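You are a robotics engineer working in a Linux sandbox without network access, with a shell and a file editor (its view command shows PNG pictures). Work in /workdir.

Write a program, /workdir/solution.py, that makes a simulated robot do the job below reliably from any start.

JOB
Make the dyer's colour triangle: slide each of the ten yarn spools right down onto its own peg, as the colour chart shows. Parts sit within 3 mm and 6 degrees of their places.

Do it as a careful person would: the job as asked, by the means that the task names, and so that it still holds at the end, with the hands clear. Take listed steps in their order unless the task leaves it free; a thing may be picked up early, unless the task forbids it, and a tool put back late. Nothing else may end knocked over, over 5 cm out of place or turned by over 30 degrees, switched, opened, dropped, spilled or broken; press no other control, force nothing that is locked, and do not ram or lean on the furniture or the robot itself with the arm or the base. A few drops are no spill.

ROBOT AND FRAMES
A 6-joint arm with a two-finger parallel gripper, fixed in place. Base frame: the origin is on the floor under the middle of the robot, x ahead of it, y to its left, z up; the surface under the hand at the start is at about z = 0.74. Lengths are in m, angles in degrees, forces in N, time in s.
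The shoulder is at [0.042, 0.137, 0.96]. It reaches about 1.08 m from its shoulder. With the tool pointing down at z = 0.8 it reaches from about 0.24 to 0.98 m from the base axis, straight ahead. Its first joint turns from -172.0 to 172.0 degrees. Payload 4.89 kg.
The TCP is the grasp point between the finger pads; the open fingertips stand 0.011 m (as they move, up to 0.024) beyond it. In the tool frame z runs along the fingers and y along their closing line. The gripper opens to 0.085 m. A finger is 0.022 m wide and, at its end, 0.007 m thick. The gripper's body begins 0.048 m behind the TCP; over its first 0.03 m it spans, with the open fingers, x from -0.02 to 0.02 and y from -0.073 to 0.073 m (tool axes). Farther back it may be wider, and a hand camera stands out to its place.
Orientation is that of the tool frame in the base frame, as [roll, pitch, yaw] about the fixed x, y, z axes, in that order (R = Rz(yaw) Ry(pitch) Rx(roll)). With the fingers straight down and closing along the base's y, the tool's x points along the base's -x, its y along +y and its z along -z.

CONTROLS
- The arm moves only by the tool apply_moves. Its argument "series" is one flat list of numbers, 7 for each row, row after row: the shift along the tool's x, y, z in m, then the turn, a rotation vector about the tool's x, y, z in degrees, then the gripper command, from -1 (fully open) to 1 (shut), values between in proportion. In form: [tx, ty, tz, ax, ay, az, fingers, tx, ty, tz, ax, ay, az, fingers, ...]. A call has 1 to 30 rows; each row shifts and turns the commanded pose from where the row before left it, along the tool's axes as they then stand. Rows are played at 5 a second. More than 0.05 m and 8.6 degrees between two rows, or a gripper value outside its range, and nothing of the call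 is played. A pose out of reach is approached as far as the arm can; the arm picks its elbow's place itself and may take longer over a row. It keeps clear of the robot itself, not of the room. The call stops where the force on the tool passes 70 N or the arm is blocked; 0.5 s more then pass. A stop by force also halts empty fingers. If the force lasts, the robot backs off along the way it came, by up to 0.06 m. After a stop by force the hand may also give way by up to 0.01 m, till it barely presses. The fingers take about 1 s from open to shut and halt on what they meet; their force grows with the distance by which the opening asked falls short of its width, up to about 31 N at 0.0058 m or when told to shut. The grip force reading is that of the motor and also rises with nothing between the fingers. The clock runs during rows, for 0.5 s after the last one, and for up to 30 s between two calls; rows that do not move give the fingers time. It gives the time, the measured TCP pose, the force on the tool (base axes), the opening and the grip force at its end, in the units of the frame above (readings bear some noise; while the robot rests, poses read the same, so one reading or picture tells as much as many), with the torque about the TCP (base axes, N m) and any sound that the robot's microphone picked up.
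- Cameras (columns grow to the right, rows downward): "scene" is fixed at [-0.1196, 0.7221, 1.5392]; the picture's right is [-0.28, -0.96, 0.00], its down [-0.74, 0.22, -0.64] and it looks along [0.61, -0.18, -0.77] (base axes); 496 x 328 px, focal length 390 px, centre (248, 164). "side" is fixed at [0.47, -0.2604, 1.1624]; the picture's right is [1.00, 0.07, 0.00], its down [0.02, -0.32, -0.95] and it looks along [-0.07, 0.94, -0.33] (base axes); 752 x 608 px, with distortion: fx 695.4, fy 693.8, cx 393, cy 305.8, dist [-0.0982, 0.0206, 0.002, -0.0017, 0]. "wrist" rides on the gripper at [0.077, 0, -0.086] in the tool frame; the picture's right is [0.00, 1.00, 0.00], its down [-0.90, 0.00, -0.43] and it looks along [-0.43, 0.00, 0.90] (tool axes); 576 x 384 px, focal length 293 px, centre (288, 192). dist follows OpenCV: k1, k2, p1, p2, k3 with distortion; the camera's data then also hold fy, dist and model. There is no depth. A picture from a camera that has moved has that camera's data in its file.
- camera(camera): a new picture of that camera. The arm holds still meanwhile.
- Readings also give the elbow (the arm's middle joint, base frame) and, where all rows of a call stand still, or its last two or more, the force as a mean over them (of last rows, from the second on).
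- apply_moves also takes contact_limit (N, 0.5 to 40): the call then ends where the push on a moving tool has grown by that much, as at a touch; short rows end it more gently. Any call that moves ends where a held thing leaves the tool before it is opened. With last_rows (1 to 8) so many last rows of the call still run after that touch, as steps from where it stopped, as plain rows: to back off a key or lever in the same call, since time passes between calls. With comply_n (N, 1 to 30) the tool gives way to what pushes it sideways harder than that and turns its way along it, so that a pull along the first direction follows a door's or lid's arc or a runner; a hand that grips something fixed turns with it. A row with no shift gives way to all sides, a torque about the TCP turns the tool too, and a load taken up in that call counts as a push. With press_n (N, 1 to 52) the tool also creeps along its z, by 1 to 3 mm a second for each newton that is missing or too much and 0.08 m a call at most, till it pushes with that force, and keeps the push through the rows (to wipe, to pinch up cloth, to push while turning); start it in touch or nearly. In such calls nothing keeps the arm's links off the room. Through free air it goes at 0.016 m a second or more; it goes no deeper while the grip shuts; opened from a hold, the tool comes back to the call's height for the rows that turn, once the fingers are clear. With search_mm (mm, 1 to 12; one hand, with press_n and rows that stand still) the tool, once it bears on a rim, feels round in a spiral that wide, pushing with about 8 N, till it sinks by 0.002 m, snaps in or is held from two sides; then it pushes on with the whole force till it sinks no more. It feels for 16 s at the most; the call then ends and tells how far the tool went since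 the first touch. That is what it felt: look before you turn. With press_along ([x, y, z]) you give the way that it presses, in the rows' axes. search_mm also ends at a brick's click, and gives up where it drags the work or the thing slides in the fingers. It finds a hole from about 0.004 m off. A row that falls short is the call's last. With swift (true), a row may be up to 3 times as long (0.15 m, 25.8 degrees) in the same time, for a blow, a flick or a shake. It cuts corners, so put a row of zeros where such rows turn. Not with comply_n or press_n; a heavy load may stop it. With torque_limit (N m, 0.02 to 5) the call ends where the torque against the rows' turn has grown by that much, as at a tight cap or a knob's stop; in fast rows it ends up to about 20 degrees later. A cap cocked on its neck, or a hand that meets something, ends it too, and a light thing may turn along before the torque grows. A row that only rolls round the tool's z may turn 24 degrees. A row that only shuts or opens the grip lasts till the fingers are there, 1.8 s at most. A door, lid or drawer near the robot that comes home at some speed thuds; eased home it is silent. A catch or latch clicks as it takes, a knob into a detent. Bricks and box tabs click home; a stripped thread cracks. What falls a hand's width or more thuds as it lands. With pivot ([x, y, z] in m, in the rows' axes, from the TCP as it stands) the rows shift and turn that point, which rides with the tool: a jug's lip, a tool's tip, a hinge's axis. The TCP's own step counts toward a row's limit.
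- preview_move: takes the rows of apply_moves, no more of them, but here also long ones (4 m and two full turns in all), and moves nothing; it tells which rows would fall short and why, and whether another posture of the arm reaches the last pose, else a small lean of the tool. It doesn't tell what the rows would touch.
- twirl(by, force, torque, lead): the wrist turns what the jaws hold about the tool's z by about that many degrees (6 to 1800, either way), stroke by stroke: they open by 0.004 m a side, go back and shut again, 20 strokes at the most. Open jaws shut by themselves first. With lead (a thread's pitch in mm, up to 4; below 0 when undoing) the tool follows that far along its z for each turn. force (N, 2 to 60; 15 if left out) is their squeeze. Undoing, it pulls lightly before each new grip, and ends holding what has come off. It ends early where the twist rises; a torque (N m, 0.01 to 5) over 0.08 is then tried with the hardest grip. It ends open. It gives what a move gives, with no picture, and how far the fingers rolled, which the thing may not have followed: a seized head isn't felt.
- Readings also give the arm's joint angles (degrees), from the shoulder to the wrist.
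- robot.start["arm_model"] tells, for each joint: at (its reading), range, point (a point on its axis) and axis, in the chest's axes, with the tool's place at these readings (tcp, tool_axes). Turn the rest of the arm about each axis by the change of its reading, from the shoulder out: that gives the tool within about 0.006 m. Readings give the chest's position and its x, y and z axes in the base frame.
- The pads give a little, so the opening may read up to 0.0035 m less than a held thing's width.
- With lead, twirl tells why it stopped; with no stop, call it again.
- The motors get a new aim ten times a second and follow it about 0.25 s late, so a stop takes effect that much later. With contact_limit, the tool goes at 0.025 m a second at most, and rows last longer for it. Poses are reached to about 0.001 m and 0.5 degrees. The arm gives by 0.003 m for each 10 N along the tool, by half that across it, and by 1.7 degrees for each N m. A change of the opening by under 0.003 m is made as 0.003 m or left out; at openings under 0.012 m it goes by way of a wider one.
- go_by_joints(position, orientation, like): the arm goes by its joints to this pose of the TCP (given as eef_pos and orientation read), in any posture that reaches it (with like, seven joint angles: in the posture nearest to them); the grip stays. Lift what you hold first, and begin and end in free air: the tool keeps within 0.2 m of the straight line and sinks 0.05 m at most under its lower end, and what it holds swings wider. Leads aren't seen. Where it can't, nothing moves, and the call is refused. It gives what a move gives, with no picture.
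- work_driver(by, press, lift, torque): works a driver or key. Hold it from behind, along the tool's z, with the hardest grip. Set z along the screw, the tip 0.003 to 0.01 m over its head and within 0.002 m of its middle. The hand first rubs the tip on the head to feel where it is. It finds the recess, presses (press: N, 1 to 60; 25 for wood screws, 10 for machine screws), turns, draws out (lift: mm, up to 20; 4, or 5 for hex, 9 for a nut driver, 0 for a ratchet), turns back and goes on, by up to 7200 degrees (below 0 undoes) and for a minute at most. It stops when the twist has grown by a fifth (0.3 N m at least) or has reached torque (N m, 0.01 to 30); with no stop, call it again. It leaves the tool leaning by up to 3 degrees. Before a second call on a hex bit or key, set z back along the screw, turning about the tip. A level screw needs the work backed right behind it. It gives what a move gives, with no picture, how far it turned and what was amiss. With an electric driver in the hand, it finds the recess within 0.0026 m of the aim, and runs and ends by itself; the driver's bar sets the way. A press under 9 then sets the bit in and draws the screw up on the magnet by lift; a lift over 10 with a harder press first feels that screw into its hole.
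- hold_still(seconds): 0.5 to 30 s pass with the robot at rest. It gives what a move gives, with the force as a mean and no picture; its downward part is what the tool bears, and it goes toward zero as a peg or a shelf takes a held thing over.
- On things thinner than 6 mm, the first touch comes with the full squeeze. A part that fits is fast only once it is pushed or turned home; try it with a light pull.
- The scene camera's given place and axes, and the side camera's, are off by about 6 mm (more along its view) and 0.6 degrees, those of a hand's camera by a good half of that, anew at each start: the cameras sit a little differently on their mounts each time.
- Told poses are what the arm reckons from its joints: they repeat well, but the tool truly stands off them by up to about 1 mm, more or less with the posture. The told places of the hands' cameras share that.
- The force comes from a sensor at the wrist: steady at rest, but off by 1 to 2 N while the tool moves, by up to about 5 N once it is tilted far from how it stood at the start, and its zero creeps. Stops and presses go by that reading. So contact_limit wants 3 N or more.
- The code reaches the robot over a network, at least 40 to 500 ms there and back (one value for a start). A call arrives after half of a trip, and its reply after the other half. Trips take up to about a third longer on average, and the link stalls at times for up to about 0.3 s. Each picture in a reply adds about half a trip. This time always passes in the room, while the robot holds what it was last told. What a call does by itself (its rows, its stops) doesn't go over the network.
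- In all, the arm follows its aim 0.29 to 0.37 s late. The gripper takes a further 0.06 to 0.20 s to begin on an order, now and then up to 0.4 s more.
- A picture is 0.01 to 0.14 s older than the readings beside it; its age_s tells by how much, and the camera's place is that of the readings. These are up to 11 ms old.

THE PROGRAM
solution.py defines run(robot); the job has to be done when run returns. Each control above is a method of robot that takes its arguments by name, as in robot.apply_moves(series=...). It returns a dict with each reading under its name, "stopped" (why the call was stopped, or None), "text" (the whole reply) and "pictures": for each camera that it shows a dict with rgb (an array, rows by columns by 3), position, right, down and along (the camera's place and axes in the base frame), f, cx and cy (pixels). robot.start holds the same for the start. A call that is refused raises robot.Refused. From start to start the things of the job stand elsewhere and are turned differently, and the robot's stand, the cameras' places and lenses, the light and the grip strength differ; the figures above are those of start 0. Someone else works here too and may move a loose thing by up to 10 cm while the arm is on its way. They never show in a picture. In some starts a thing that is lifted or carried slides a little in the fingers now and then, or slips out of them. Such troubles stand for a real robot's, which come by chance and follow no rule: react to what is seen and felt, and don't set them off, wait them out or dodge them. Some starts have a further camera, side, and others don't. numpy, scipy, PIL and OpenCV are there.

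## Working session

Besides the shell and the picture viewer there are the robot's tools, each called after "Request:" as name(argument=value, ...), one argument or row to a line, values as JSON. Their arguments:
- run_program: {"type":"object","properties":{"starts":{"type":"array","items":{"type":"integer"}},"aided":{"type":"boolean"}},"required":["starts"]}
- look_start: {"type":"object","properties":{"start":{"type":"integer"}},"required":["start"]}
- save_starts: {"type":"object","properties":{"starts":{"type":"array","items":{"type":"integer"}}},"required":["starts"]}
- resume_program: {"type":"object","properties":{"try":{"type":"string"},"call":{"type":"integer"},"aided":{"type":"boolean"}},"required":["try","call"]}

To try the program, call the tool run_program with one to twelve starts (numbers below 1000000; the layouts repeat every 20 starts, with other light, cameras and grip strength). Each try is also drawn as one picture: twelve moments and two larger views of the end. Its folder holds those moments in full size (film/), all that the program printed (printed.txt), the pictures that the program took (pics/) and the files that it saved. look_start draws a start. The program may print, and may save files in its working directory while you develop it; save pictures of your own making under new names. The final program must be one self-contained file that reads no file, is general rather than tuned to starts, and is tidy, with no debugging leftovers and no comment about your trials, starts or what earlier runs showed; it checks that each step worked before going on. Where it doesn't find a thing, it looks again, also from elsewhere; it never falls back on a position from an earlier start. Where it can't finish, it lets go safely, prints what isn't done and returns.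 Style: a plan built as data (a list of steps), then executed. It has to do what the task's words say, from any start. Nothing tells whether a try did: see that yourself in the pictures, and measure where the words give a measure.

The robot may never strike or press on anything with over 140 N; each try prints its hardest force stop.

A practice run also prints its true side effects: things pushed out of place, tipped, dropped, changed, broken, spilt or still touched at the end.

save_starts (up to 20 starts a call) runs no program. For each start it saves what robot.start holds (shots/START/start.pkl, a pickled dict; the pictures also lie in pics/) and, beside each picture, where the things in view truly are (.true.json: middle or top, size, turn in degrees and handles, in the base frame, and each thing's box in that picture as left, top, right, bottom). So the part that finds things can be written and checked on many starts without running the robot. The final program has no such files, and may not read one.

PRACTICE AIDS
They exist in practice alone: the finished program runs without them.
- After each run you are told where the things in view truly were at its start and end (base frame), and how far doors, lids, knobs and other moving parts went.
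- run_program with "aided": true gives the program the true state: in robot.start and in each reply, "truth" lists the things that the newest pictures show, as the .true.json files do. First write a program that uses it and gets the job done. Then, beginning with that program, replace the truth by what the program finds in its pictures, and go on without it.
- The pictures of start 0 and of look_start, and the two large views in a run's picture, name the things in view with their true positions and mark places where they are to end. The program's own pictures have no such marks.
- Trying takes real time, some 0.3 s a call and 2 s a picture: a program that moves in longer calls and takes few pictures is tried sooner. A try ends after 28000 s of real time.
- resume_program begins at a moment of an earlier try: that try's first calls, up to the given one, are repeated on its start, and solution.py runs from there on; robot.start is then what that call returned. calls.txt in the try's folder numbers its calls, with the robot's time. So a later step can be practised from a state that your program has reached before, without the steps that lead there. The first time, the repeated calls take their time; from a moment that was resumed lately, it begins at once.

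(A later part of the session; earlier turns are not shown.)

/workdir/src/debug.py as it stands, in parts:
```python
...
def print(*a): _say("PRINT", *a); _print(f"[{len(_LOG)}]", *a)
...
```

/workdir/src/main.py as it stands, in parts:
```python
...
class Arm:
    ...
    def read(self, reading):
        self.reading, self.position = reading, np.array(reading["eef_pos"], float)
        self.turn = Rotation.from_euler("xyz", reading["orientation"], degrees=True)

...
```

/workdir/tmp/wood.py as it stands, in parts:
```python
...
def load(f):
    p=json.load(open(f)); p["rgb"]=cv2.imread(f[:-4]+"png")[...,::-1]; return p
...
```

Request:
run_program(
  starts=[500003,510123,520213,530333,540400,550504,560602,570710,580811,590915,601005,611109],
)

```text
start 500003: the program ran to its end; ended at 284 s after 210 calls; force stops 0; side effects: none; picture: runs/027_start500003/film.png
truly, at the start (base frame, m): triangle peg board middle [0.624, 0.015, 0.776], turned -90.0 degrees; yellow yarn spool middle [0.566, -0.255, 0.772], turned 64.0 degrees; gold yarn spool middle [0.541, 0.394, 0.756], turned 179.0 degrees; green yarn spool middle [0.692, -0.264, 0.772], turned 38.0 degrees; orange yarn spool middle [0.715, 0.222, 0.772], turned -143.0 degrees; brown yarn spool middle [0.712, -0.194, 0.772], turned 42.0 degrees; teal yarn spool middle [0.597, 0.214, 0.772], turned -19.0 degrees; red yarn spool middle [0.52, -0.195, 0.772], turned -85.0 degrees; pink yarn spool middle [0.64, 0.3, 0.772], turned -51.0 degrees; purple yarn spool middle [0.52, 0.225, 0.772], turned 90.0 degrees; blue yarn spool middle [0.605, -0.173, 0.772], turned -158.0 degrees; blue tie-dyed t-shirt middle [0.622, -0.554, 0.772], its own corners (two of the hem, then the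 upper outer ends) [[0.701, -0.549, 0.741], [0.629, -0.559, 0.741], [0.572, -0.456, 0.741], [0.677, -0.631, 0.741]], the middle of its top edge [0.538, -0.532, 0.745], 20% lying open; black work board middle [0.62, 0.015, 0.744], turned -90.0 degrees
truly, at the end (base frame, m): triangle peg board middle [0.624, 0.015, 0.776], turned -90.0 degrees; yellow yarn spool middle [0.711, 0.015, 0.79], turned 89.0 degrees; gold yarn spool middle [0.656, 0.047, 0.79], turned 58.0 degrees; green yarn spool middle [0.656, -0.017, 0.79], turned 57.0 degrees; orange yarn spool middle [0.6, 0.079, 0.79], turned -153.0 degrees; brown yarn spool middle [0.6, 0.015, 0.79], turned 59.0 degrees; teal yarn spool middle [0.6, -0.049, 0.79], turned -43.0 degrees; red yarn spool middle [0.544, 0.111, 0.79], turned -53.0 degrees; pink yarn spool middle [0.544, 0.047, 0.79], turned -71.0 degrees; purple yarn spool middle [0.545, -0.017, 0.79], turned 72.0 degrees; blue yarn spool middle [0.545, -0.081, 0.79], turned -151.0 degrees; black work board middle [0.62, 0.015, 0.744], turned -90.0 degrees; standing colour chart middle [0.89, 0.015, 0.873], turned -90.0 degrees
All ten spools sit on their pegs.

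start 510123: the program ran to its end; ended at 275 s after 210 calls; force stops 0; side effects: none; picture: runs/027_start510123/film.png
truly, at the start (base frame, m): triangle peg board middle [0.623, 0.015, 0.776], turned -90.0 degrees; yellow yarn spool middle [0.566, -0.255, 0.772], turned 64.0 degrees; gold yarn spool middle [0.541, 0.394, 0.756], turned 179.0 degrees; green yarn spool middle [0.692, -0.264, 0.772], turned 38.0 degrees; orange yarn spool middle [0.715, 0.222, 0.772], turned -143.0 degrees; brown yarn spool middle [0.712, -0.194, 0.772], turned 42.0 degrees; teal yarn spool middle [0.597, 0.214, 0.772], turned -19.0 degrees; red yarn spool middle [0.52, -0.195, 0.772], turned -85.0 degrees; pink yarn spool middle [0.64, 0.3, 0.772], turned -51.0 degrees; purple yarn spool middle [0.52, 0.225, 0.772], turned 90.0 degrees; blue yarn spool middle [0.605, -0.173, 0.772], turned -158.0 degrees; black work board middle [0.62, 0.015, 0.744], turned -90.0 degrees
truly, at the end (base frame, m): triangle peg board middle [0.624, 0.015, 0.776], turned -90.0 degrees; yellow yarn spool middle [0.711, 0.016, 0.79], turned 89.0 degrees; gold yarn spool middle [0.655, 0.047, 0.79], turned 44.0 degrees; green yarn spool middle [0.655, -0.017, 0.79], turned 57.0 degrees; orange yarn spool middle [0.6, 0.079, 0.79], turned -153.0 degrees; brown yarn spool middle [0.6, 0.016, 0.79], turned 58.0 degrees; teal yarn spool middle [0.6, -0.049, 0.79], turned -43.0 degrees; red yarn spool middle [0.544, 0.111, 0.79], turned -54.0 degrees; pink yarn spool middle [0.544, 0.047, 0.79], turned -70.0 degrees; purple yarn spool middle [0.545, -0.016, 0.79], turned 65.0 degrees; blue yarn spool middle [0.544, -0.081, 0.79], turned -151.0 degrees; black work board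 middle [0.62, 0.015, 0.744], turned -90.0 degrees; standing colour chart middle [0.89, 0.015, 0.873], turned -90.0 degrees
All ten spools sit on their pegs.

start 520213: the program ran to its end; ended at 404 s after 278 calls; force stops 0; side effects: none; picture: runs/027_start520213/film.png
truly, at the start (base frame, m): triangle peg board middle [0.623, 0.215, 0.776], turned -90.0 degrees; yellow yarn spool middle [0.586, -0.119, 0.772], turned -144.0 degrees; gold yarn spool middle [0.565, 0.594, 0.756], turned 178.0 degrees; green yarn spool middle [0.675, -0.07, 0.772], turned 26.0 degrees; orange yarn spool middle [0.715, 0.385, 0.772], turned -122.0 degrees; brown yarn spool middle [0.715, -0.011, 0.772], turned -155.0 degrees; teal yarn spool middle [0.614, 0.44, 0.772], turned -165.0 degrees; red yarn spool middle [0.54, 0.021, 0.772], turned 71.0 degrees; pink yarn spool middle [0.702, 0.506, 0.772], turned 180.0 degrees; purple yarn spool middle [0.52, 0.425, 0.772], turned 90.0 degrees; blue yarn spool middle [0.62, 0.01, 0.772], turned -11.0 degrees; black work board middle [0.62, 0.215, 0.744], turned -90.0 degrees; standing colour chart middle [0.89, 0.215, 0.873], turned -90.0 degrees
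truly, at the end (base frame, m): triangle peg board middle [0.625, 0.215, 0.776], turned -90.0 degrees; yellow yarn spool middle [0.712, 0.215, 0.79], turned -136.0 degrees; gold yarn spool middle [0.656, 0.247, 0.79], turned 51.0 degrees; green yarn spool middle [0.656, 0.183, 0.79], turned 48.0 degrees; orange yarn spool middle [0.601, 0.279, 0.79], turned -125.0 degrees; brown yarn spool middle [0.601, 0.215, 0.79], turned -134.0 degrees; teal yarn spool middle [0.601, 0.151, 0.79], turned 178.0 degrees; red yarn spool middle [0.545, 0.311, 0.79], turned 99.0 degrees; pink yarn spool middle [0.545, 0.247, 0.79], turned 169.0 degrees; purple yarn spool middle [0.545, 0.183, 0.79], turned 70.0 degrees; blue yarn spool middle [0.545, 0.119, 0.79], turned 46.0 degrees; black work board middle [0.62, 0.215, 0.744], turned -90.0 degrees; standing colour chart middle [0.89, 0.215, 0.873], turned -90.0 degrees
place yellow: the yellow spool left the fingers
place yellow: the arm did not arrive (it fell short)
place yellow: the arm did not arrive (it fell short)
place yellow: the arm did not arrive (it fell short)
place teal: the teal spool was not between the fingers
place gold: the gold spool left the fingers
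All ten spools sit on their pegs.

start 530333: the program ran to its end; ended at 301 s after 220 calls; force stops 0; side effects: none; picture: runs/027_start530333/film.png
truly, at the start (base frame, m): triangle peg board middle [0.624, 0.215, 0.776], turned -90.0 degrees; yellow yarn spool middle [0.586, -0.119, 0.772], turned -144.0 degrees; gold yarn spool middle [0.565, 0.594, 0.756], turned 178.0 degrees; green yarn spool middle [0.675, -0.07, 0.772], turned 26.0 degrees; orange yarn spool middle [0.715, 0.385, 0.772], turned -122.0 degrees; brown yarn spool middle [0.715, -0.011, 0.772], turned -155.0 degrees; teal yarn spool middle [0.614, 0.44, 0.772], turned -165.0 degrees; red yarn spool middle [0.54, 0.021, 0.772], turned 71.0 degrees; pink yarn spool middle [0.702, 0.506, 0.772], turned 180.0 degrees; purple yarn spool middle [0.52, 0.425, 0.772], turned 90.0 degrees; blue yarn spool middle [0.62, 0.01, 0.772], turned -11.0 degrees; black work board middle [0.62, 0.215, 0.744], turned -90.0 degrees
truly, at the end (base frame, m): triangle peg board middle [0.624, 0.215, 0.776], turned -90.0 degrees; yellow yarn spool middle [0.711, 0.215, 0.79], turned -116.0 degrees; gold yarn spool middle [0.655, 0.247, 0.79], turned 123.0 degrees; green yarn spool middle [0.655, 0.183, 0.79], turned 49.0 degrees; orange yarn spool middle [0.6, 0.279, 0.79], turned -125.0 degrees; brown yarn spool middle [0.6, 0.215, 0.79], turned -134.0 degrees; teal yarn spool middle [0.6, 0.151, 0.79], turned 174.0 degrees; red yarn spool middle [0.545, 0.311, 0.79], turned 97.0 degrees; pink yarn spool middle [0.544, 0.247, 0.79], turned 169.0 degrees; purple yarn spool middle [0.544, 0.183, 0.79], turned 69.0 degrees; blue yarn spool middle [0.544, 0.119, 0.79], turned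 1.0 degrees; black work board middle [0.62, 0.215, 0.744], turned -90.0 degrees; standing colour chart middle [0.89, 0.215, 0.873], turned -90.0 degrees
place red: the red spool was not between the fingers
All ten spools sit on their pegs.

start 540400: the program ran to its end; ended at 318 s after 202 calls; force stops 0; side effects: none; picture: runs/027_start540400/film.png
truly, at the start (base frame, m): triangle peg board middle [0.501, 0.593, 0.776], turned -45.0 degrees; yellow yarn spool middle [0.665, 0.346, 0.772], turned -3.0 degrees; gold yarn spool middle [0.231, 0.764, 0.772], turned 96.0 degrees; green yarn spool middle [0.703, 0.475, 0.772], turned 65.0 degrees; orange yarn spool middle [0.388, 0.859, 0.772], turned -85.0 degrees; brown yarn spool middle [0.686, 0.537, 0.772], turned 108.0 degrees; teal yarn spool middle [0.352, 0.713, 0.772], turned 133.0 degrees; red yarn spool middle [0.577, 0.383, 0.772], turned 123.0 degrees; pink yarn spool middle [0.336, 0.831, 0.772], turned -114.0 degrees; purple yarn spool middle [0.279, 0.668, 0.772], turned 135.0 degrees; blue yarn spool middle [0.626, 0.449, 0.772], turned -149.0 degrees; black work board middle [0.499, 0.59, 0.744], turned -45.0 degrees
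truly, at the end (base frame, m): triangle peg board middle [0.501, 0.593, 0.776], turned -45.0 degrees; yellow yarn spool middle [0.561, 0.654, 0.79], turned 19.0 degrees; gold yarn spool middle [0.5, 0.638, 0.79], turned 75.0 degrees; green yarn spool middle [0.546, 0.592, 0.79], turned 79.0 degrees; orange yarn spool middle [0.438, 0.62, 0.79], turned -96.0 degrees; brown yarn spool middle [0.484, 0.575, 0.79], turned 121.0 degrees; teal yarn spool middle [0.529, 0.531, 0.79], turned 114.0 degrees; red yarn spool middle [0.377, 0.604, 0.79], turned 147.0 degrees; pink yarn spool middle [0.422, 0.559, 0.79], turned -129.0 degrees; purple yarn spool middle [0.467, 0.514, 0.79], turned 116.0 degrees; blue yarn spool middle [0.513, 0.468, 0.79], turned -141.0 degrees; black work board middle [0.499, 0.59, 0.744], turned -45.0 degrees; standing colour chart middle [0.689, 0.782, 0.873], turned -45.0 degrees
All ten spools sit on their pegs.

start 550504: the program ran to its end; ended at 209 s after 188 calls; force stops 0; side effects: none; picture: runs/027_start550504/film.png
truly, at the start (base frame, m): triangle peg board middle [0.489, 0.443, 0.776], turned -124.0 degrees; yellow yarn spool middle [0.665, 0.205, 0.772], turned -3.0 degrees; gold yarn spool middle [0.231, 0.598, 0.772], turned 85.0 degrees; green yarn spool middle [0.704, 0.269, 0.772], turned -116.0 degrees; orange yarn spool middle [0.415, 0.692, 0.772], turned 78.0 degrees; brown yarn spool middle [0.757, 0.387, 0.772], turned 20.0 degrees; teal yarn spool middle [0.354, 0.594, 0.772], turned -151.0 degrees; red yarn spool middle [0.576, 0.23, 0.772], turned -40.0 degrees; pink yarn spool middle [0.354, 0.726, 0.772], turned -15.0 degrees; purple yarn spool middle [0.279, 0.527, 0.772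], turned 135.0 degrees; blue yarn spool middle [0.626, 0.284, 0.772], turned 147.0 degrees
truly, at the end (base frame, m): triangle peg board middle [0.489, 0.443, 0.776], turned -124.0 degrees; yellow yarn spool middle [0.56, 0.394, 0.79], turned 15.0 degrees; gold yarn spool middle [0.532, 0.451, 0.79], turned 57.0 degrees; green yarn spool middle [0.496, 0.399, 0.79], turned -98.0 degrees; orange yarn spool middle [0.504, 0.509, 0.79], turned 64.0 degrees; brown yarn spool middle [0.468, 0.456, 0.79], turned 37.0 degrees; teal yarn spool middle [0.433, 0.404, 0.79], turned -168.0 degrees; red yarn spool middle [0.476, 0.567, 0.79], turned -12.0 degrees; pink yarn spool middle [0.441, 0.514, 0.79], turned -29.0 degrees; purple yarn spool middle [0.405, 0.461, 0.79], turned 122.0 degrees; blue yarn spool middle [0.368, 0.408, 0.79], turned 171.0 degrees; black work board middle [0.499, 0.449, 0.744], turned -45.0 degrees; standing colour chart middle [0.687, 0.648, 0.873], turned -44.0 degrees
All ten spools sit on their pegs.

start 560602: the program ran to its end; ended at 237 s after 196 calls; force stops 0; side effects: none; picture: runs/027_start560602/film.png
truly, at the start (base frame, m): triangle peg board middle [0.623, 0.007, 0.776], turned -90.0 degrees; yellow yarn spool middle [0.588, -0.324, 0.772], turned -41.0 degrees; gold yarn spool middle [0.48, 0.379, 0.763], turned -25.0 degrees; green yarn spool middle [0.675, -0.278, 0.772], turned 26.0 degrees; orange yarn spool middle [0.707, 0.228, 0.772], turned 155.0 degrees; brown yarn spool middle [0.703, -0.202, 0.772], turned -126.0 degrees; teal yarn spool middle [0.619, 0.212, 0.772], turned 164.0 degrees; red yarn spool middle [0.52, -0.203, 0.772], turned -85.0 degrees; pink yarn spool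 middle [0.699, 0.292, 0.772], turned -163.0 degrees; purple yarn spool middle [0.519, 0.217, 0.772], turned 90.0 degrees; blue yarn spool middle [0.62, -0.198, 0.772], turned -11.0 degrees
truly, at the end (base frame, m): triangle peg board middle [0.623, 0.007, 0.776], turned -90.0 degrees; yellow yarn spool middle [0.711, 0.007, 0.79], turned -11.0 degrees; gold yarn spool middle [0.655, 0.039, 0.79], turned -60.0 degrees; green yarn spool middle [0.655, -0.025, 0.79], turned 47.0 degrees; orange yarn spool middle [0.599, 0.071, 0.79], turned 129.0 degrees; brown yarn spool middle [0.599, 0.006, 0.79], turned -108.0 degrees; teal yarn spool middle [0.6, -0.057, 0.79], turned 139.0 degrees; red yarn spool middle [0.544, 0.103, 0.79], turned -57.0 degrees; pink yarn spool middle [0.544, 0.039, 0.79], turned -176.0 degrees; purple yarn spool middle [0.544, -0.025, 0.79], turned 65.0 degrees; blue yarn spool middle [0.544, -0.089, 0.79], turned -3.0 degrees; black work board middle [0.62, 0.007, 0.744], turned -90.0 degrees; standing colour chart middle [0.896, 0.01, 0.873], turned -90.0 degrees
All ten spools sit on their pegs.

start 570710: the program ran to its end; ended at 299 s after 209 calls; force stops 0; side effects: none; picture: runs/027_start570710/film.png
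truly, at the start (base frame, m): triangle peg board middle [0.623, 0.015, 0.776], turned -90.0 degrees; yellow yarn spool middle [0.575, -0.277, 0.772], turned -67.0 degrees; gold yarn spool middle [0.516, 0.433, 0.763], turned 51.0 degrees; green yarn spool middle [0.675, -0.27, 0.772], turned 26.0 degrees; orange yarn spool middle [0.704, 0.228, 0.772], turned 56.0 degrees; brown yarn spool middle [0.715, -0.155, 0.772], turned 63.0 degrees; teal yarn spool middle [0.62, 0.22, 0.772], turned 164.0 degrees; red yarn spool middle [0.523, -0.178, 0.772], turned 111.0 degrees; pink yarn spool middle [0.675, 0.3, 0.772], turned -159.0 degrees; purple yarn spool middle [0.52, 0.225, 0.772], turned 90.0 degrees; blue yarn spool middle [0.649, -0.186, 0.772], turned 71.0 degrees
truly, at the end (base frame, m): triangle peg board middle [0.624, 0.015, 0.776], turned -90.0 degrees; yellow yarn spool middle [0.71, 0.015, 0.79], turned -40.0 degrees; gold yarn spool middle [0.655, 0.047, 0.79], turned 15.0 degrees; green yarn spool middle [0.655, -0.017, 0.79], turned 35.0 degrees; orange yarn spool middle [0.6, 0.079, 0.79], turned 44.0 degrees; brown yarn spool middle [0.6, 0.015, 0.79], turned 76.0 degrees; teal yarn spool middle [0.6, -0.048, 0.79], turned 140.0 degrees; red yarn spool middle [0.544, 0.112, 0.79], turned 142.0 degrees; pink yarn spool middle [0.544, 0.047, 0.79], turned -177.0 degrees; purple yarn spool middle [0.544, -0.017, 0.79], turned 65.0 degrees; blue yarn spool middle [0.544, -0.08, 0.79], turned 63.0 degrees; black work board middle [0.62, 0.015, 0.744], turned -90.0 degrees; standing colour chart middle [0.89, 0.015, 0.873], turned -90.0 degrees
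place blue: the blue spool left the fingers
All ten spools sit on their pegs.

start 580811: the program ran to its end; ended at 282 s after 191 calls; force stops 0; side effects: none; picture: runs/027_start580811/film.png
truly, at the start (base frame, m): triangle peg board middle [0.536, 0.487, 0.776], turned -45.0 degrees; yellow yarn spool middle [0.7, 0.24, 0.772], turned -3.0 degrees; gold yarn spool middle [0.167, 0.711, 0.763], turned -98.0 degrees; green yarn spool middle [0.774, 0.322, 0.772], turned 71.0 degrees; orange yarn spool middle [0.481, 0.672, 0.772], turned -77.0 degrees; brown yarn spool middle [0.738, 0.393, 0.772], turned 38.0 degrees; teal yarn spool middle [0.389, 0.629, 0.772], turned -151.0 degrees; red yarn spool middle [0.612, 0.265, 0.772], turned -40.0 degrees; pink yarn spool middle [0.342, 0.708, 0.772], turned 0.0 degrees; purple yarn spool middle [0.327, 0.542, 0.772], turned -49.0 degrees; blue yarn spool middle [0.663, 0.337, 0.772], turned 0.0 degrees; black work board middle [0.534, 0.484, 0.744], turned -45.0 degrees
truly, at the end (base frame, m): triangle peg board middle [0.538, 0.487, 0.776], turned -45.0 degrees; yellow yarn spool middle [0.599, 0.547, 0.79], turned 20.0 degrees; gold yarn spool middle [0.537, 0.531, 0.79], turned -131.0 degrees; green yarn spool middle [0.583, 0.486, 0.79], turned 88.0 degrees; orange yarn spool middle [0.475, 0.514, 0.79], turned -85.0 degrees; brown yarn spool middle [0.521, 0.469, 0.79], turned 52.0 degrees; teal yarn spool middle [0.566, 0.424, 0.79], turned -173.0 degrees; red yarn spool middle [0.414, 0.498, 0.79], turned -14.0 degrees; pink yarn spool middle [0.459, 0.453, 0.79], turned -20.0 degrees; purple yarn spool middle [0.504, 0.407, 0.79], turned -69.0 degrees; blue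 yarn spool middle [0.549, 0.362, 0.79], turned 6.0 degrees; black work board middle [0.534, 0.484, 0.744], turned -45.0 degrees; standing colour chart middle [0.725, 0.675, 0.873], turned -45.0 degrees
All ten spools sit on their pegs.

start 590915: the program ran to its end; ended at 234 s after 188 calls; force stops 0; side effects: none; picture: runs/027_start590915/film.png
truly, at the start (base frame, m): triangle peg board middle [0.624, -0.035, 0.776], turned -90.0 degrees; yellow yarn spool middle [0.554, -0.305, 0.772], turned -158.0 degrees; gold yarn spool middle [0.494, 0.363, 0.763], turned 157.0 degrees; green yarn spool middle [0.675, -0.32, 0.772], turned 26.0 degrees; orange yarn spool middle [0.702, 0.161, 0.772], turned 70.0 degrees; brown yarn spool middle [0.693, -0.23, 0.772], turned -150.0 degrees; teal yarn spool middle [0.62, 0.17, 0.772], turned 164.0 degrees; red yarn spool middle [0.52, -0.245, 0.772], turned -85.0 degrees; pink yarn spool middle [0.734, 0.231, 0.772], turned 120.0 degrees; purple yarn spool middle [0.52, 0.175, 0.772], turned 90.0 degrees; blue yarn spool middle [0.62, -0.24, 0.772], turned -11.0 degrees
truly, at the end (base frame, m): triangle peg board middle [0.624, -0.035, 0.776], turned -90.0 degrees; yellow yarn spool middle [0.711, -0.035, 0.79], turned -133.0 degrees; gold yarn spool middle [0.655, -0.003, 0.79], turned 120.0 degrees; green yarn spool middle [0.656, -0.067, 0.79], turned 45.0 degrees; orange yarn spool middle [0.599, 0.029, 0.79], turned 59.0 degrees; brown yarn spool middle [0.599, -0.035, 0.79], turned -136.0 degrees; teal yarn spool middle [0.599, -0.099, 0.79], turned 138.0 degrees; red yarn spool middle [0.545, 0.061, 0.79], turned -53.0 degrees; pink yarn spool middle [0.545, -0.003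, 0.79], turned 102.0 degrees; purple yarn spool middle [0.544, -0.067, 0.79], turned 65.0 degrees; blue yarn spool middle [0.545, -0.131, 0.79], turned -4.0 degrees; black work board middle [0.62, -0.035, 0.744], turned -90.0 degrees; standing colour chart middle [0.895, -0.052, 0.873], turned -90.0 degrees
All ten spools sit on their pegs.

start 601005: the program ran to its end; ended at 303 s after 188 calls; force stops 0; side effects: none; picture: runs/027_start601005/film.png
truly, at the start (base frame, m): triangle peg board middle [0.623, 0.215, 0.776], turned -90.0 degrees; yellow yarn spool middle [0.589, -0.109, 0.772], turned 69.0 degrees; gold yarn spool middle [0.565, 0.505, 0.772], turned 127.0 degrees; green yarn spool middle [0.661, -0.067, 0.772], turned 105.0 degrees; orange yarn spool middle [0.715, 0.385, 0.772], turned -122.0 degrees; brown yarn spool middle [0.717, 0.009, 0.772], turned 94.0 degrees; teal yarn spool middle [0.62, 0.42, 0.772], turned 164.0 degrees; red yarn spool middle [0.539, 0.023, 0.772], turned -68.0 degrees; pink yarn spool middle [0.705, 0.481, 0.772], turned -79.0 degrees; purple yarn spool middle [0.531, 0.414, 0.772], turned -91.0 degrees; blue yarn spool middle [0.62, 0.01, 0.772], turned -11.0 degrees; black work board middle [0.62, 0.215, 0.744], turned -90.0 degrees; standing colour chart middle [0.89, 0.215, 0.873], turned -90.0 degrees
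truly, at the end (base frame, m): triangle peg board middle [0.624, 0.215, 0.776], turned -90.0 degrees; yellow yarn spool middle [0.711, 0.215, 0.79], turned 96.0 degrees; gold yarn spool middle [0.655, 0.247, 0.79], turned 105.0 degrees; green yarn spool middle [0.655, 0.183, 0.79], turned 127.0 degrees; orange yarn spool middle [0.599, 0.28, 0.79], turned -125.0 degrees; brown yarn spool middle [0.6, 0.216, 0.79], turned 113.0 degrees; teal yarn spool middle [0.6, 0.151, 0.79], turned 144.0 degrees; red yarn spool middle [0.544, 0.311, 0.79], turned -41.0 degrees; pink yarn spool middle [0.544, 0.247, 0.79], turned -88.0 degrees; purple yarn spool middle [0.544, 0.183, 0.79], turned -111.0 degrees; blue yarn spool middle [0.544, 0.119, 0.79], turned 1.0 degrees; black work board middle [0.62, 0.215, 0.744], turned -90.0 degrees; standing colour chart middle [0.89, 0.215, 0.873], turned -90.0 degrees
All ten spools sit on their pegs.

start 611109: the program ran to its end; ended at 212 s after 188 calls; force stops 0; side effects: none; picture: runs/027_start611109/film.png
truly, at the start (base frame, m): triangle peg board middle [0.466, 0.487, 0.776], turned -45.0 degrees; yellow yarn spool middle [0.629, 0.24, 0.772], turned -3.0 degrees; gold yarn spool middle [0.219, 0.651, 0.772], turned 172.0 degrees; green yarn spool middle [0.704, 0.322, 0.772], turned 71.0 degrees; orange yarn spool middle [0.386, 0.701, 0.772], turned -137.0 degrees; brown yarn spool middle [0.68, 0.376, 0.772], turned -148.0 degrees; teal yarn spool middle [0.318, 0.629, 0.772], turned -151.0 degrees; red yarn spool middle [0.568, 0.269, 0.772], turned -111.0 degrees; pink yarn spool middle [0.336, 0.732, 0.772], turned -161.0 degrees; purple yarn spool middle [0.244, 0.562, 0.772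], turned 135.0 degrees; blue yarn spool middle [0.608, 0.339, 0.772], turned 34.0 degrees; black work board middle [0.463, 0.484, 0.744], turned -45.0 degrees
truly, at the end (base frame, m): triangle peg board middle [0.466, 0.487, 0.776], turned -45.0 degrees; yellow yarn spool middle [0.528, 0.548, 0.79], turned 22.0 degrees; gold yarn spool middle [0.466, 0.532, 0.79], turned 150.0 degrees; green yarn spool middle [0.511, 0.486, 0.79], turned 60.0 degrees; orange yarn spool middle [0.403, 0.515, 0.79], turned -176.0 degrees; brown yarn spool middle [0.449, 0.47, 0.79], turned -131.0 degrees; teal yarn spool middle [0.494, 0.425, 0.79], turned -174.0 degrees; red yarn spool middle [0.341, 0.499, 0.79], turned -82.0 degrees; pink yarn spool middle [0.387, 0.453, 0.79], turned -176.0 degrees; purple yarn spool middle [0.432, 0.408, 0.79], turned 112.0 degrees; blue yarn spool middle [0.478, 0.363, 0.79], turned 41.0 degrees; black work board middle [0.463, 0.484, 0.744], turned -45.0 degrees; standing colour chart middle [0.654, 0.675, 0.873], turned -45.0 degrees
All ten spools sit on their pegs.
```

View /workdir/runs/027_start520213/film.png

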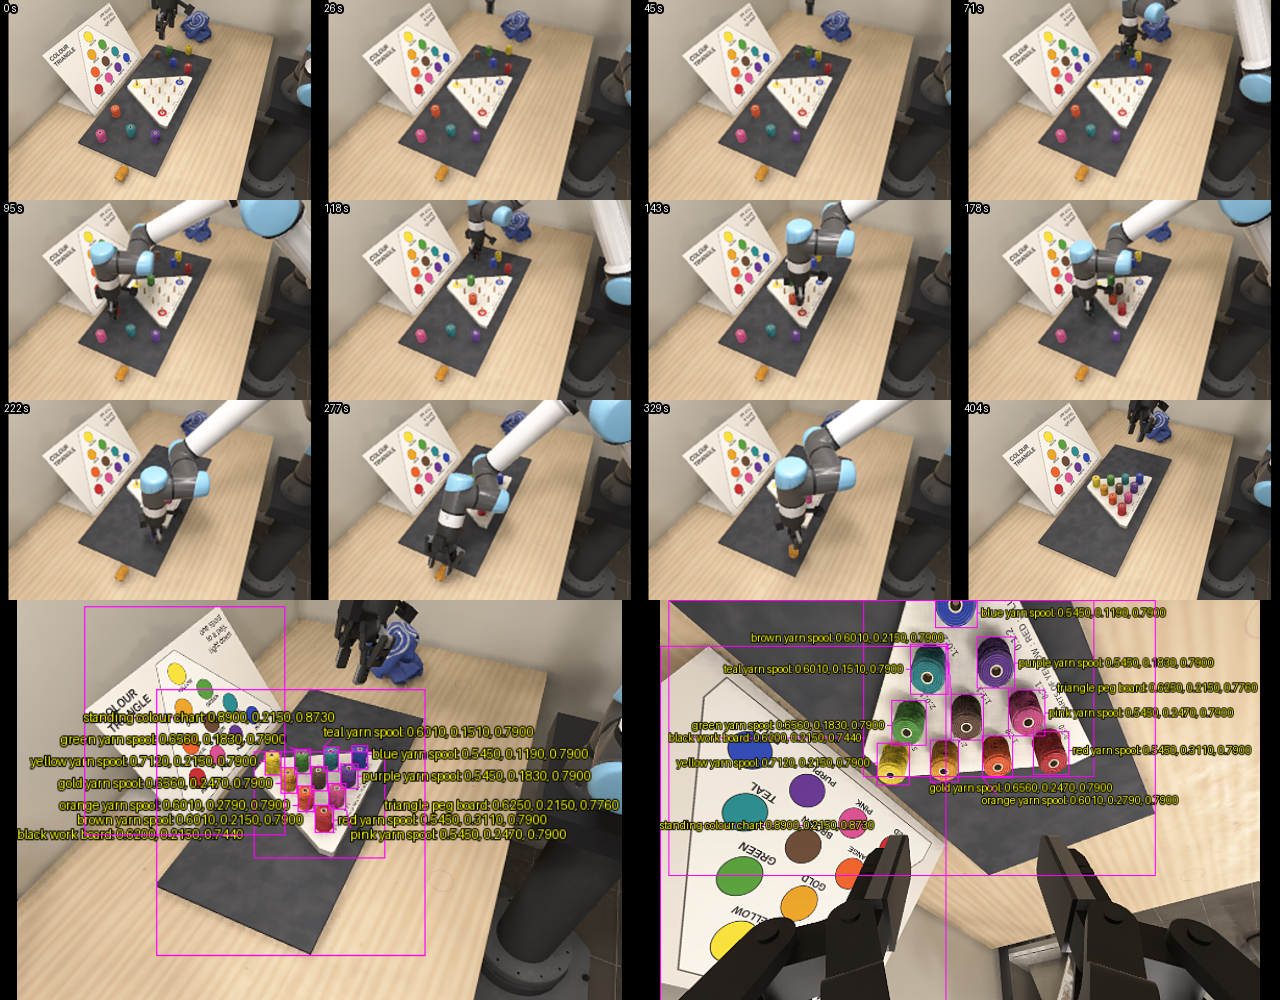

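```bash
cd /workdir && sed -n '18,85p' runs/027_start520213/calls.txt | tr '\n' ';'; echo; python3 - <<'EOF'
import json,glob,numpy as np,cv2
d="027_start520213"
fs=sorted(glob.glob(f'runs/{d}/pics/*_wrist.json'))
ims=[]
for f in fs[6:24]:
    j=json.load(open(f)); print(f.split('/')[-1][:3],j['position'],j['along'],j['right'])
    p=cv2.resize(cv2.imread(f[:-4]+'png'),(288,192)); cv2.putText(p,f.split('/')[-1][:3],(2,14),0,.5,(0,255,255),2); ims.append(p)
cv2.imwrite('tmp/s.png',np.vstack([np.hstack(ims[k:k+6]) for k in (0,6,12)]))
EOF
```

```text
18 26.0 s camera;19 29.7 s preview_move;20 32.7 s apply_moves;21 33.0 s camera;22 34.5 s apply_moves;23 37.1 s apply_moves;24 37.4 s camera;25 39.4 s apply_moves;26 39.7 s preview_move;27 41.9 s apply_moves;28 42.2 s preview_move;29 45.4 s apply_moves;30 45.8 s camera;31 48.7 s preview_move;32 51.4 s apply_moves;33 51.7 s preview_move;34 55.7 s apply_moves;35 56.0 s preview_move;36 57.5 s apply_moves;37 57.8 s camera;38 60.8 s preview_move;39 63.5 s apply_moves;40 64.0 s preview_move;41 66.1 s apply_moves;42 66.5 s camera;43 68.1 s apply_moves;44 70.6 s apply_moves;45 70.8 s camera;46 72.8 s apply_moves;47 73.2 s preview_move;48 75.9 s apply_moves;49 76.2 s camera;50 77.8 s apply_moves;51 78.2 s camera;52 80.2 s apply_moves;53 82.7 s apply_moves;54 84.3 s apply_moves;55 85.6 s apply_moves;56 86.0 s camera;57 86.7 s preview_move;58 89.5 s apply_moves;59 89.8 s camera;60 92.3 s apply_moves;61 94.8 s apply_moves;62 95.3 s camera;63 97.2 s apply_moves;64 97.6 s preview_move;65 99.9 s apply_moves;66 100.2 s camera;67 101.8 s apply_moves;68 102.1 s camera;69 105.5 s apply_moves;70 107.0 s apply_moves;71 108.3 s apply_moves;72 108.6 s camera;73 109.3 s preview_move;74 111.7 s apply_moves;75 112.0 s camera;76 113.6 s apply_moves;77 116.2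 s apply_moves;78 116.5 s camera;79 118.5 s apply_moves;80 118.8 s preview_move;81 121.5 s apply_moves;82 121.8 s camera;83 123.4 s apply_moves;84 123.7 s camera;85 127.1 s apply_moves;
022 [0.4933, 0.1782, 1.2519] [0.4074, 0.1451, -0.9016] [-0.3363, 0.9417, -0.0004]
026 [0.5118, -0.1036, 0.9479] [0.4186, -0.0876, -0.9039] [0.2002, 0.9798, -0.0023]
029 [0.5115, -0.1024, 0.8687] [0.4189, -0.0877, -0.9038] [0.2, 0.9798, -0.0024]
037 [0.4936, 0.1809, 1.2511] [0.4064, 0.1364, -0.9035] [-0.3392, 0.9407, -0.0105]
046 [0.4942, 0.1787, 1.2521] [0.4082, 0.1372, -0.9025] [-0.3394, 0.9406, -0.0106]
052 [0.6, -0.0598, 0.9475] [0.4243, -0.0556, -0.9038] [0.1098, 0.9939, -0.0095]
056 [0.5986, -0.0612, 0.8685] [0.4243, -0.0516, -0.9041] [0.1014, 0.9948, -0.0092]
061 [0.5927, 0.1678, 0.9469] [0.4098, 0.1054, -0.906] [-0.2656, 0.9641, -0.008]
063 [0.5811, 0.1633, 0.9332] [0.4169, 0.1084, -0.9025] [-0.2655, 0.9641, -0.0069]
069 [0.5811, 0.1636, 0.9493] [0.4175, 0.1085, -0.9023] [-0.2652, 0.9641, -0.0067]
073 [0.6475, 0.3507, 0.9456] [0.3819, 0.1993, -0.9025] [-0.4733, 0.8809, -0.0058]
077 [0.6472, 0.3498, 0.8683] [0.3818, 0.1991, -0.9025] [-0.4731, 0.8809, -0.0059]
082 [0.5405, 0.2533, 0.949] [0.3891, 0.1753, -0.9044] [-0.4251, 0.9051, -0.0075]
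084 [0.5311, 0.2471, 0.9349] [0.389, 0.1756, -0.9043] [-0.4252, 0.9052, -0.0072]
089 [0.5302, 0.2472, 0.9494] [0.3893, 0.1758, -0.9042] [-0.4254, 0.905, -0.0072]
093 [0.6396, -0.0086, 0.9493] [0.4304, -0.0137, -0.9026] [0.0116, 0.9999, -0.0097]
096 [0.638, -0.0079, 0.8685] [0.4304, -0.017, -0.9025] [0.0188, 0.9998, -0.0099]
101 [0.538, 0.1953, 0.947] [0.4097, 0.1414, -0.9012] [-0.3378, 0.9412, -0.0059]
```

View /workdir/tmp/s.png

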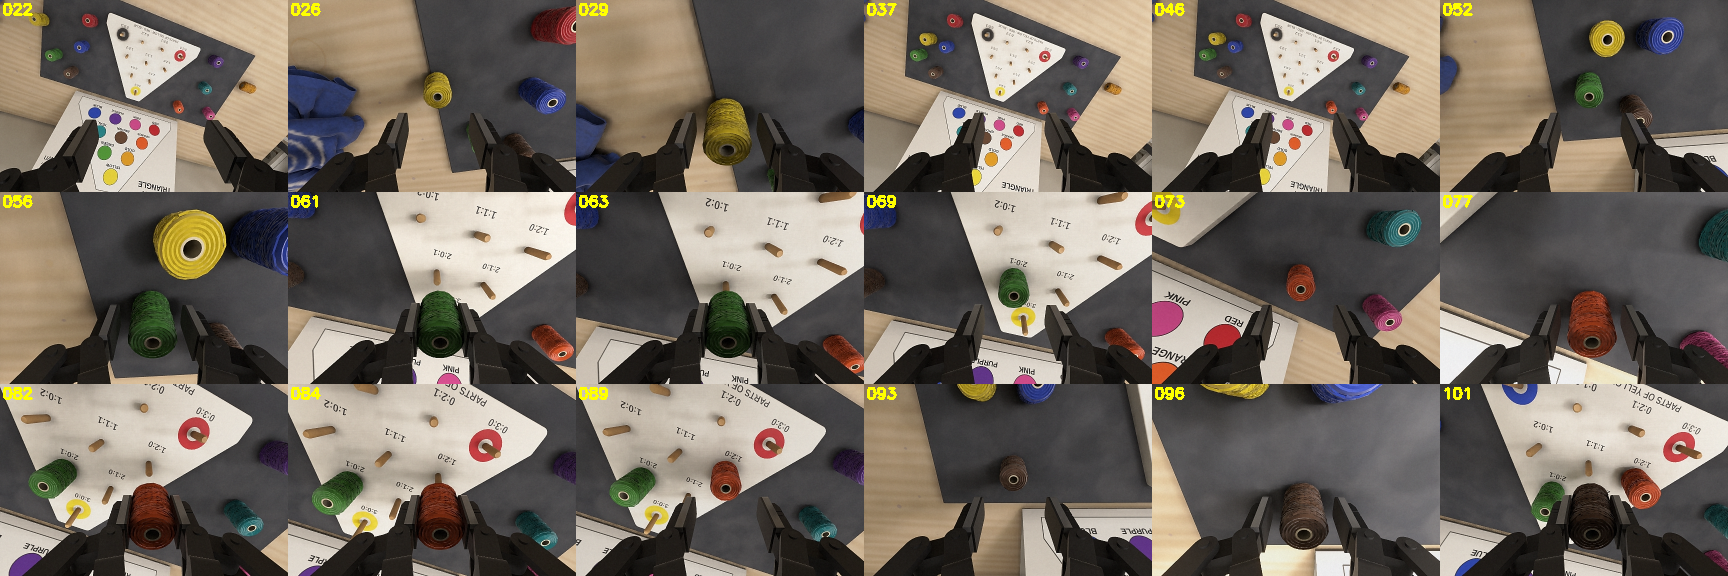

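```bash
cd /workdir && python3 - <<'EOF'
import json,glob,numpy as np
for d in sorted(glob.glob('runs/02[01567]_*')):
    r=np.degrees([json.load(open(f))['right'][2] for f in sorted(glob.glob(d+'/pics/*_wrist.json'))])
    t=open(d+'/printed.txt').read()
    slips=t.count('left the'); short=t.count('did not arrive')
    if slips or short or np.ptp(r)>.45: print(d[5:],'slips',slips,'short',short,'roll start %.2f min %.2f max %.2f end %.2f'%(r[0],r.min(),r.max(),r[-1]))
    else: last=(r[0],r.min(),r.max()); print('   ok',d[5:],'%.2f %.2f %.2f'%last) if d[5:8]=='027' else None
EOF
```

```text
020_start3010 slips 1 short 0 roll start 0.02 min -0.33 max 0.43 end -0.01
020_start3131 slips 0 short 0 roll start 0.03 min -0.34 max 0.14 end -0.05
020_start3252 slips 0 short 0 roll start 0.04 min -0.40 max 0.24 end -0.00
020_start3373 slips 0 short 0 roll start -0.06 min -0.46 max 0.25 end 0.14
020_start3494 slips 0 short 0 roll start 0.02 min -0.41 max 0.20 end -0.32
020_start3615 slips 0 short 0 roll start -0.02 min -0.53 max 0.16 end -0.34
020_start3736 slips 0 short 0 roll start -0.02 min -0.44 max 0.26 end -0.25
020_start3857 slips 1 short 0 roll start -0.03 min -0.40 max 0.29 end -0.20
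020_start3978 slips 0 short 0 roll start -0.01 min -0.28 max 0.29 end -0.28
020_start4099 slips 0 short 0 roll start 0.03 min -0.33 max 0.19 end -0.15
020_start4200 slips 0 short 0 roll start -0.02 min -0.30 max 0.30 end -0.25
020_start4323 slips 0 short 0 roll start 0.03 min -0.37 max 0.14 end -0.09
021_start50001 slips 0 short 1 roll start -0.06 min -0.29 max 0.32 end -0.09
021_start51002 slips 0 short 0 roll start -0.02 min -0.28 max 0.49 end -0.22
021_start52004 slips 0 short 0 roll start 0.07 min -0.32 max 0.22 end -0.03
021_start53005 slips 0 short 0 roll start -0.21 min -0.49 max 0.10 end -0.34
021_start54006 slips 0 short 0 roll start -0.06 min -0.36 max 0.19 end 0.17
021_start55007 slips 0 short 0 roll start 0.12 min -0.19 max 0.38 end 0.14
021_start56008 slips 0 short 0 roll start 0.03 min -0.37 max 0.11 end -0.28
021_start57009 slips 0 short 0 roll start -0.05 min -0.29 max 0.37 end -0.18
021_start58013 slips 0 short 0 roll start 0.05 min -0.34 max 0.19 end -0.03
021_start59017 slips 0 short 0 roll start 0.02 min -0.28 max 0.39 end 0.37
021_start60000 slips 1 short 0 roll start -0.01 min -0.31 max 0.39 end -0.13
021_start61019 slips 0 short 0 roll start -0.02 min -0.33 max 0.23 end -0.13
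025_start100003 slips 1 short 0 roll start -0.01 min -0.30 max 0.31 end -0.19
025_start110113 slips 0 short 0 roll start -0.01 min -0.22 max 0.42 end -0.03
025_start120220 slips 0 short 0 roll start -0.04 min -0.31 max 0.23 end 0.06
025_start130324 slips 0 short 0 roll start -0.07 min -0.36 max 0.18 end 0.02
025_start140441 slips 0 short 0 roll start -0.04 min -0.33 max 0.19 end 0.07
025_start150542 slips 0 short 0 roll start -0.02 min -0.20 max 0.43 end -0.04
025_start160665 slips 1 short 0 roll start -0.09 min -0.38 max 0.38 end 0.01
025_start170766 slips 0 short 0 roll start -0.05 min -0.40 max 0.13 end 0.03
025_start180887 slips 0 short 0 roll start -0.11 min -0.31 max 0.27 end -0.19
025_start190988 slips 0 short 0 roll start 0.14 min -0.17 max 0.40 end 0.06
025_start201009 slips 0 short 0 roll start -0.01 min -0.39 max 0.11 end -0.03
025_start211110 slips 0 short 0 roll start 0.16 min -0.21 max 0.40 end -0.15
026_start300011 slips 0 short 0 roll start -0.02 min -0.26 max 0.30 end -0.24
026_start310112 slips 0 short 0 roll start 0.00 min -0.30 max 0.29 end -0.06
026_start320214 slips 0 short 0 roll start 0.06 min -0.18 max 0.48 end 0.25
026_start330315 slips 0 short 0 roll start -0.03 min -0.32 max 0.32 end 0.03
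026_start340416 slips 0 short 0 roll start -0.02 min -0.37 max 0.27 end -0.11
026_start350517 slips 0 short 0 roll start 0.05 min -0.44 max 0.31 end -0.34
026_start360618 slips 0 short 0 roll start 0.15 min -0.21 max 0.49 end 0.12
026_start370719 slips 0 short 0 roll start -0.02 min -0.44 max 0.13 end -0.20
026_start380803 slips 0 short 0 roll start -0.04 min -0.34 max 0.19 end 0.01
026_start390913 slips 0 short 0 roll start -0.06 min -0.22 max 0.28 end -0.11
026_start401004 slips 0 short 0 roll start -0.08 min -0.35 max 0.21 end -0.35
026_start411100 slips 0 short 0 roll start -0.08 min -0.45 max 0.17 end 0.17
027_start500003 slips 0 short 0 roll start 0.15 min -0.33 max 0.32 end 0.32
027_start510123 slips 0 short 0 roll start 0.07 min -0.21 max 0.37 end 0.04
027_start520213 slips 2 short 3 roll start -0.10 min -0.61 max 0.22 end -0.14
027_start530333 slips 0 short 0 roll start 0.08 min -0.30 max 0.25 end -0.01
027_start540400 slips 0 short 0 roll start 0.02 min -0.30 max 0.18 end -0.30
027_start550504 slips 0 short 0 roll start 0.05 min -0.28 max 0.34 end -0.14
027_start560602 slips 0 short 0 roll start -0.09 min -0.36 max 0.23 end -0.21
027_start570710 slips 1 short 0 roll start -0.02 min -0.26 max 0.41 end 0.20
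027_start580811 slips 0 short 0 roll start 0.07 min -0.20 max 0.36 end -0.09
027_start590915 slips 0 short 0 roll start -0.04 min -0.33 max 0.16 end -0.17
027_start601005 slips 0 short 0 roll start -0.01 min -0.29 max 0.25 end -0.01
027_start611109 slips 0 short 0 roll start -0.06 min -0.23 max 0.38 end -0.22
```

```bash
cd /workdir && cp src/main.py tmp/final_v8.py && cat > solution.py <<'EOF'
import numpy as np
def run(robot):
    s=robot.start
    print({k:s.get(k) for k in ("eef_pos","orientation","force","stopped","grip_width")}); print(s["text"][:400])
    r=robot.hold_still(seconds=1); print("rest",r["eef_pos"],r["orientation"])
    for k in range(2):
        r=robot.apply_moves(series=[0,0,-.05,0,0,0,0]*5+[0]*7); print("up .25",r["eef_pos"],r["orientation"])
        r=robot.apply_moves(series=[0,0,.05,0,0,0,0]*5+[0]*7); print("down",r["eef_pos"],r["orientation"])
EOF
```

```text
(no output)
```

Request:
resume_program(
  try="027_start520213",
  call=32,
  aided=true,
)

```text
start 520213: the program ran to its end; ended at 62 s after 5 calls; force stops 0; side effects: none; picture: runs/028_start520213/film.png
truly, at the start (base frame, m): triangle peg board middle [0.623, 0.215, 0.776], turned -90.0 degrees; yellow yarn spool middle [0.586, -0.119, 0.772], turned -144.0 degrees; gold yarn spool middle [0.565, 0.594, 0.756], turned 178.0 degrees; green yarn spool middle [0.675, -0.07, 0.772], turned 26.0 degrees; orange yarn spool middle [0.715, 0.385, 0.772], turned -122.0 degrees; brown yarn spool middle [0.715, -0.011, 0.772], turned -155.0 degrees; teal yarn spool middle [0.614, 0.44, 0.772], turned -165.0 degrees; red yarn spool middle [0.54, 0.021, 0.772], turned 71.0 degrees; pink yarn spool middle [0.702, 0.506, 0.772], turned 180.0 degrees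; purple yarn spool middle [0.52, 0.425, 0.772], turned 90.0 degrees; blue yarn spool middle [0.62, 0.01, 0.772], turned -11.0 degrees; black work board middle [0.62, 0.215, 0.744], turned -90.0 degrees; standing colour chart middle [0.89, 0.215, 0.873], turned -90.0 degrees
truly, at the end (base frame, m): triangle peg board middle [0.623, 0.215, 0.776], turned -90.0 degrees; yellow yarn spool middle [0.616, -0.046, 0.772], turned -158.0 degrees; gold yarn spool middle [0.565, 0.594, 0.756], turned 178.0 degrees; green yarn spool middle [0.675, -0.07, 0.772], turned 26.0 degrees; orange yarn spool middle [0.715, 0.385, 0.772], turned -122.0 degrees; brown yarn spool middle [0.715, -0.011, 0.772], turned -155.0 degrees; teal yarn spool middle [0.614, 0.44, 0.772], turned -165.0 degrees; red yarn spool middle [0.54, 0.021, 0.772], turned 71.0 degrees; pink yarn spool middle [0.702, 0.506, 0.772], turned 180.0 degrees; purple yarn spool middle [0.52, 0.425, 0.772], turned 90.0 degrees; blue yarn spool middle [0.62, 0.01, 0.772], turned -11.0 degrees; black work board middle [0.62, 0.215, 0.744], turned -90.0 degrees; blue tie-dyed t-shirt middle [0.622, -0.354, 0.772], its own corners (two of the hem, then the upper outer ends) [[0.701, -0.349, 0.741], [0.629, -0.358, 0.741], [0.573, -0.256, 0.741], [0.677, -0.431, 0.741]], the middle of its top edge [0.538, -0.332, 0.745], 20% lying open; standing colour chart middle [0.89, 0.215, 0.873], turned -90.0 degrees
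{'eef_pos': [0.6166, -0.0495, 0.8646], 'orientation': [-179.7, 0.5, 130.7], 'force': [-0.3, 0.7, -0.3], 'stopped': None, 'grip_width': 0.052}
clock: 51.4
eef_pos: [0.6166, -0.0495, 0.8646]
orientation: [-179.7, 0.5, 130.7]
force: [-0.3, 0.7, -0.3]
wrist_torque: [-0.13, -0.05, 0.01]
grip_width: 0.052
grip_force: 0.0
joint angles: [-18.7, 19.7, 0.0, 110.7, 130.6, 90.5, 30.6]
elbow: [0.198, -0.039, 1.36]
joints allow a turn about the tool's z of: [140.0, -200.0]
chest position: [0.0001, 0.0001, 0.9598]
chest axes: [[1.0, -0.0001, 0.0], [0.
rest [0.6166, -0.0493, 0.8638] [-179.7, 0.4, 130.7]
up .25 [0.6167, -0.0469, 1.1141] [-179.8, 0.4, 130.7]
down [0.6164, -0.0493, 0.8641] [-179.7, 0.3, 130.7]
up .25 [0.6169, -0.0474, 1.1147] [-179.8, 0.4, 130.7]
down [0.6167, -0.0497, 0.864] [-179.7, 0.3, 130.7]
```

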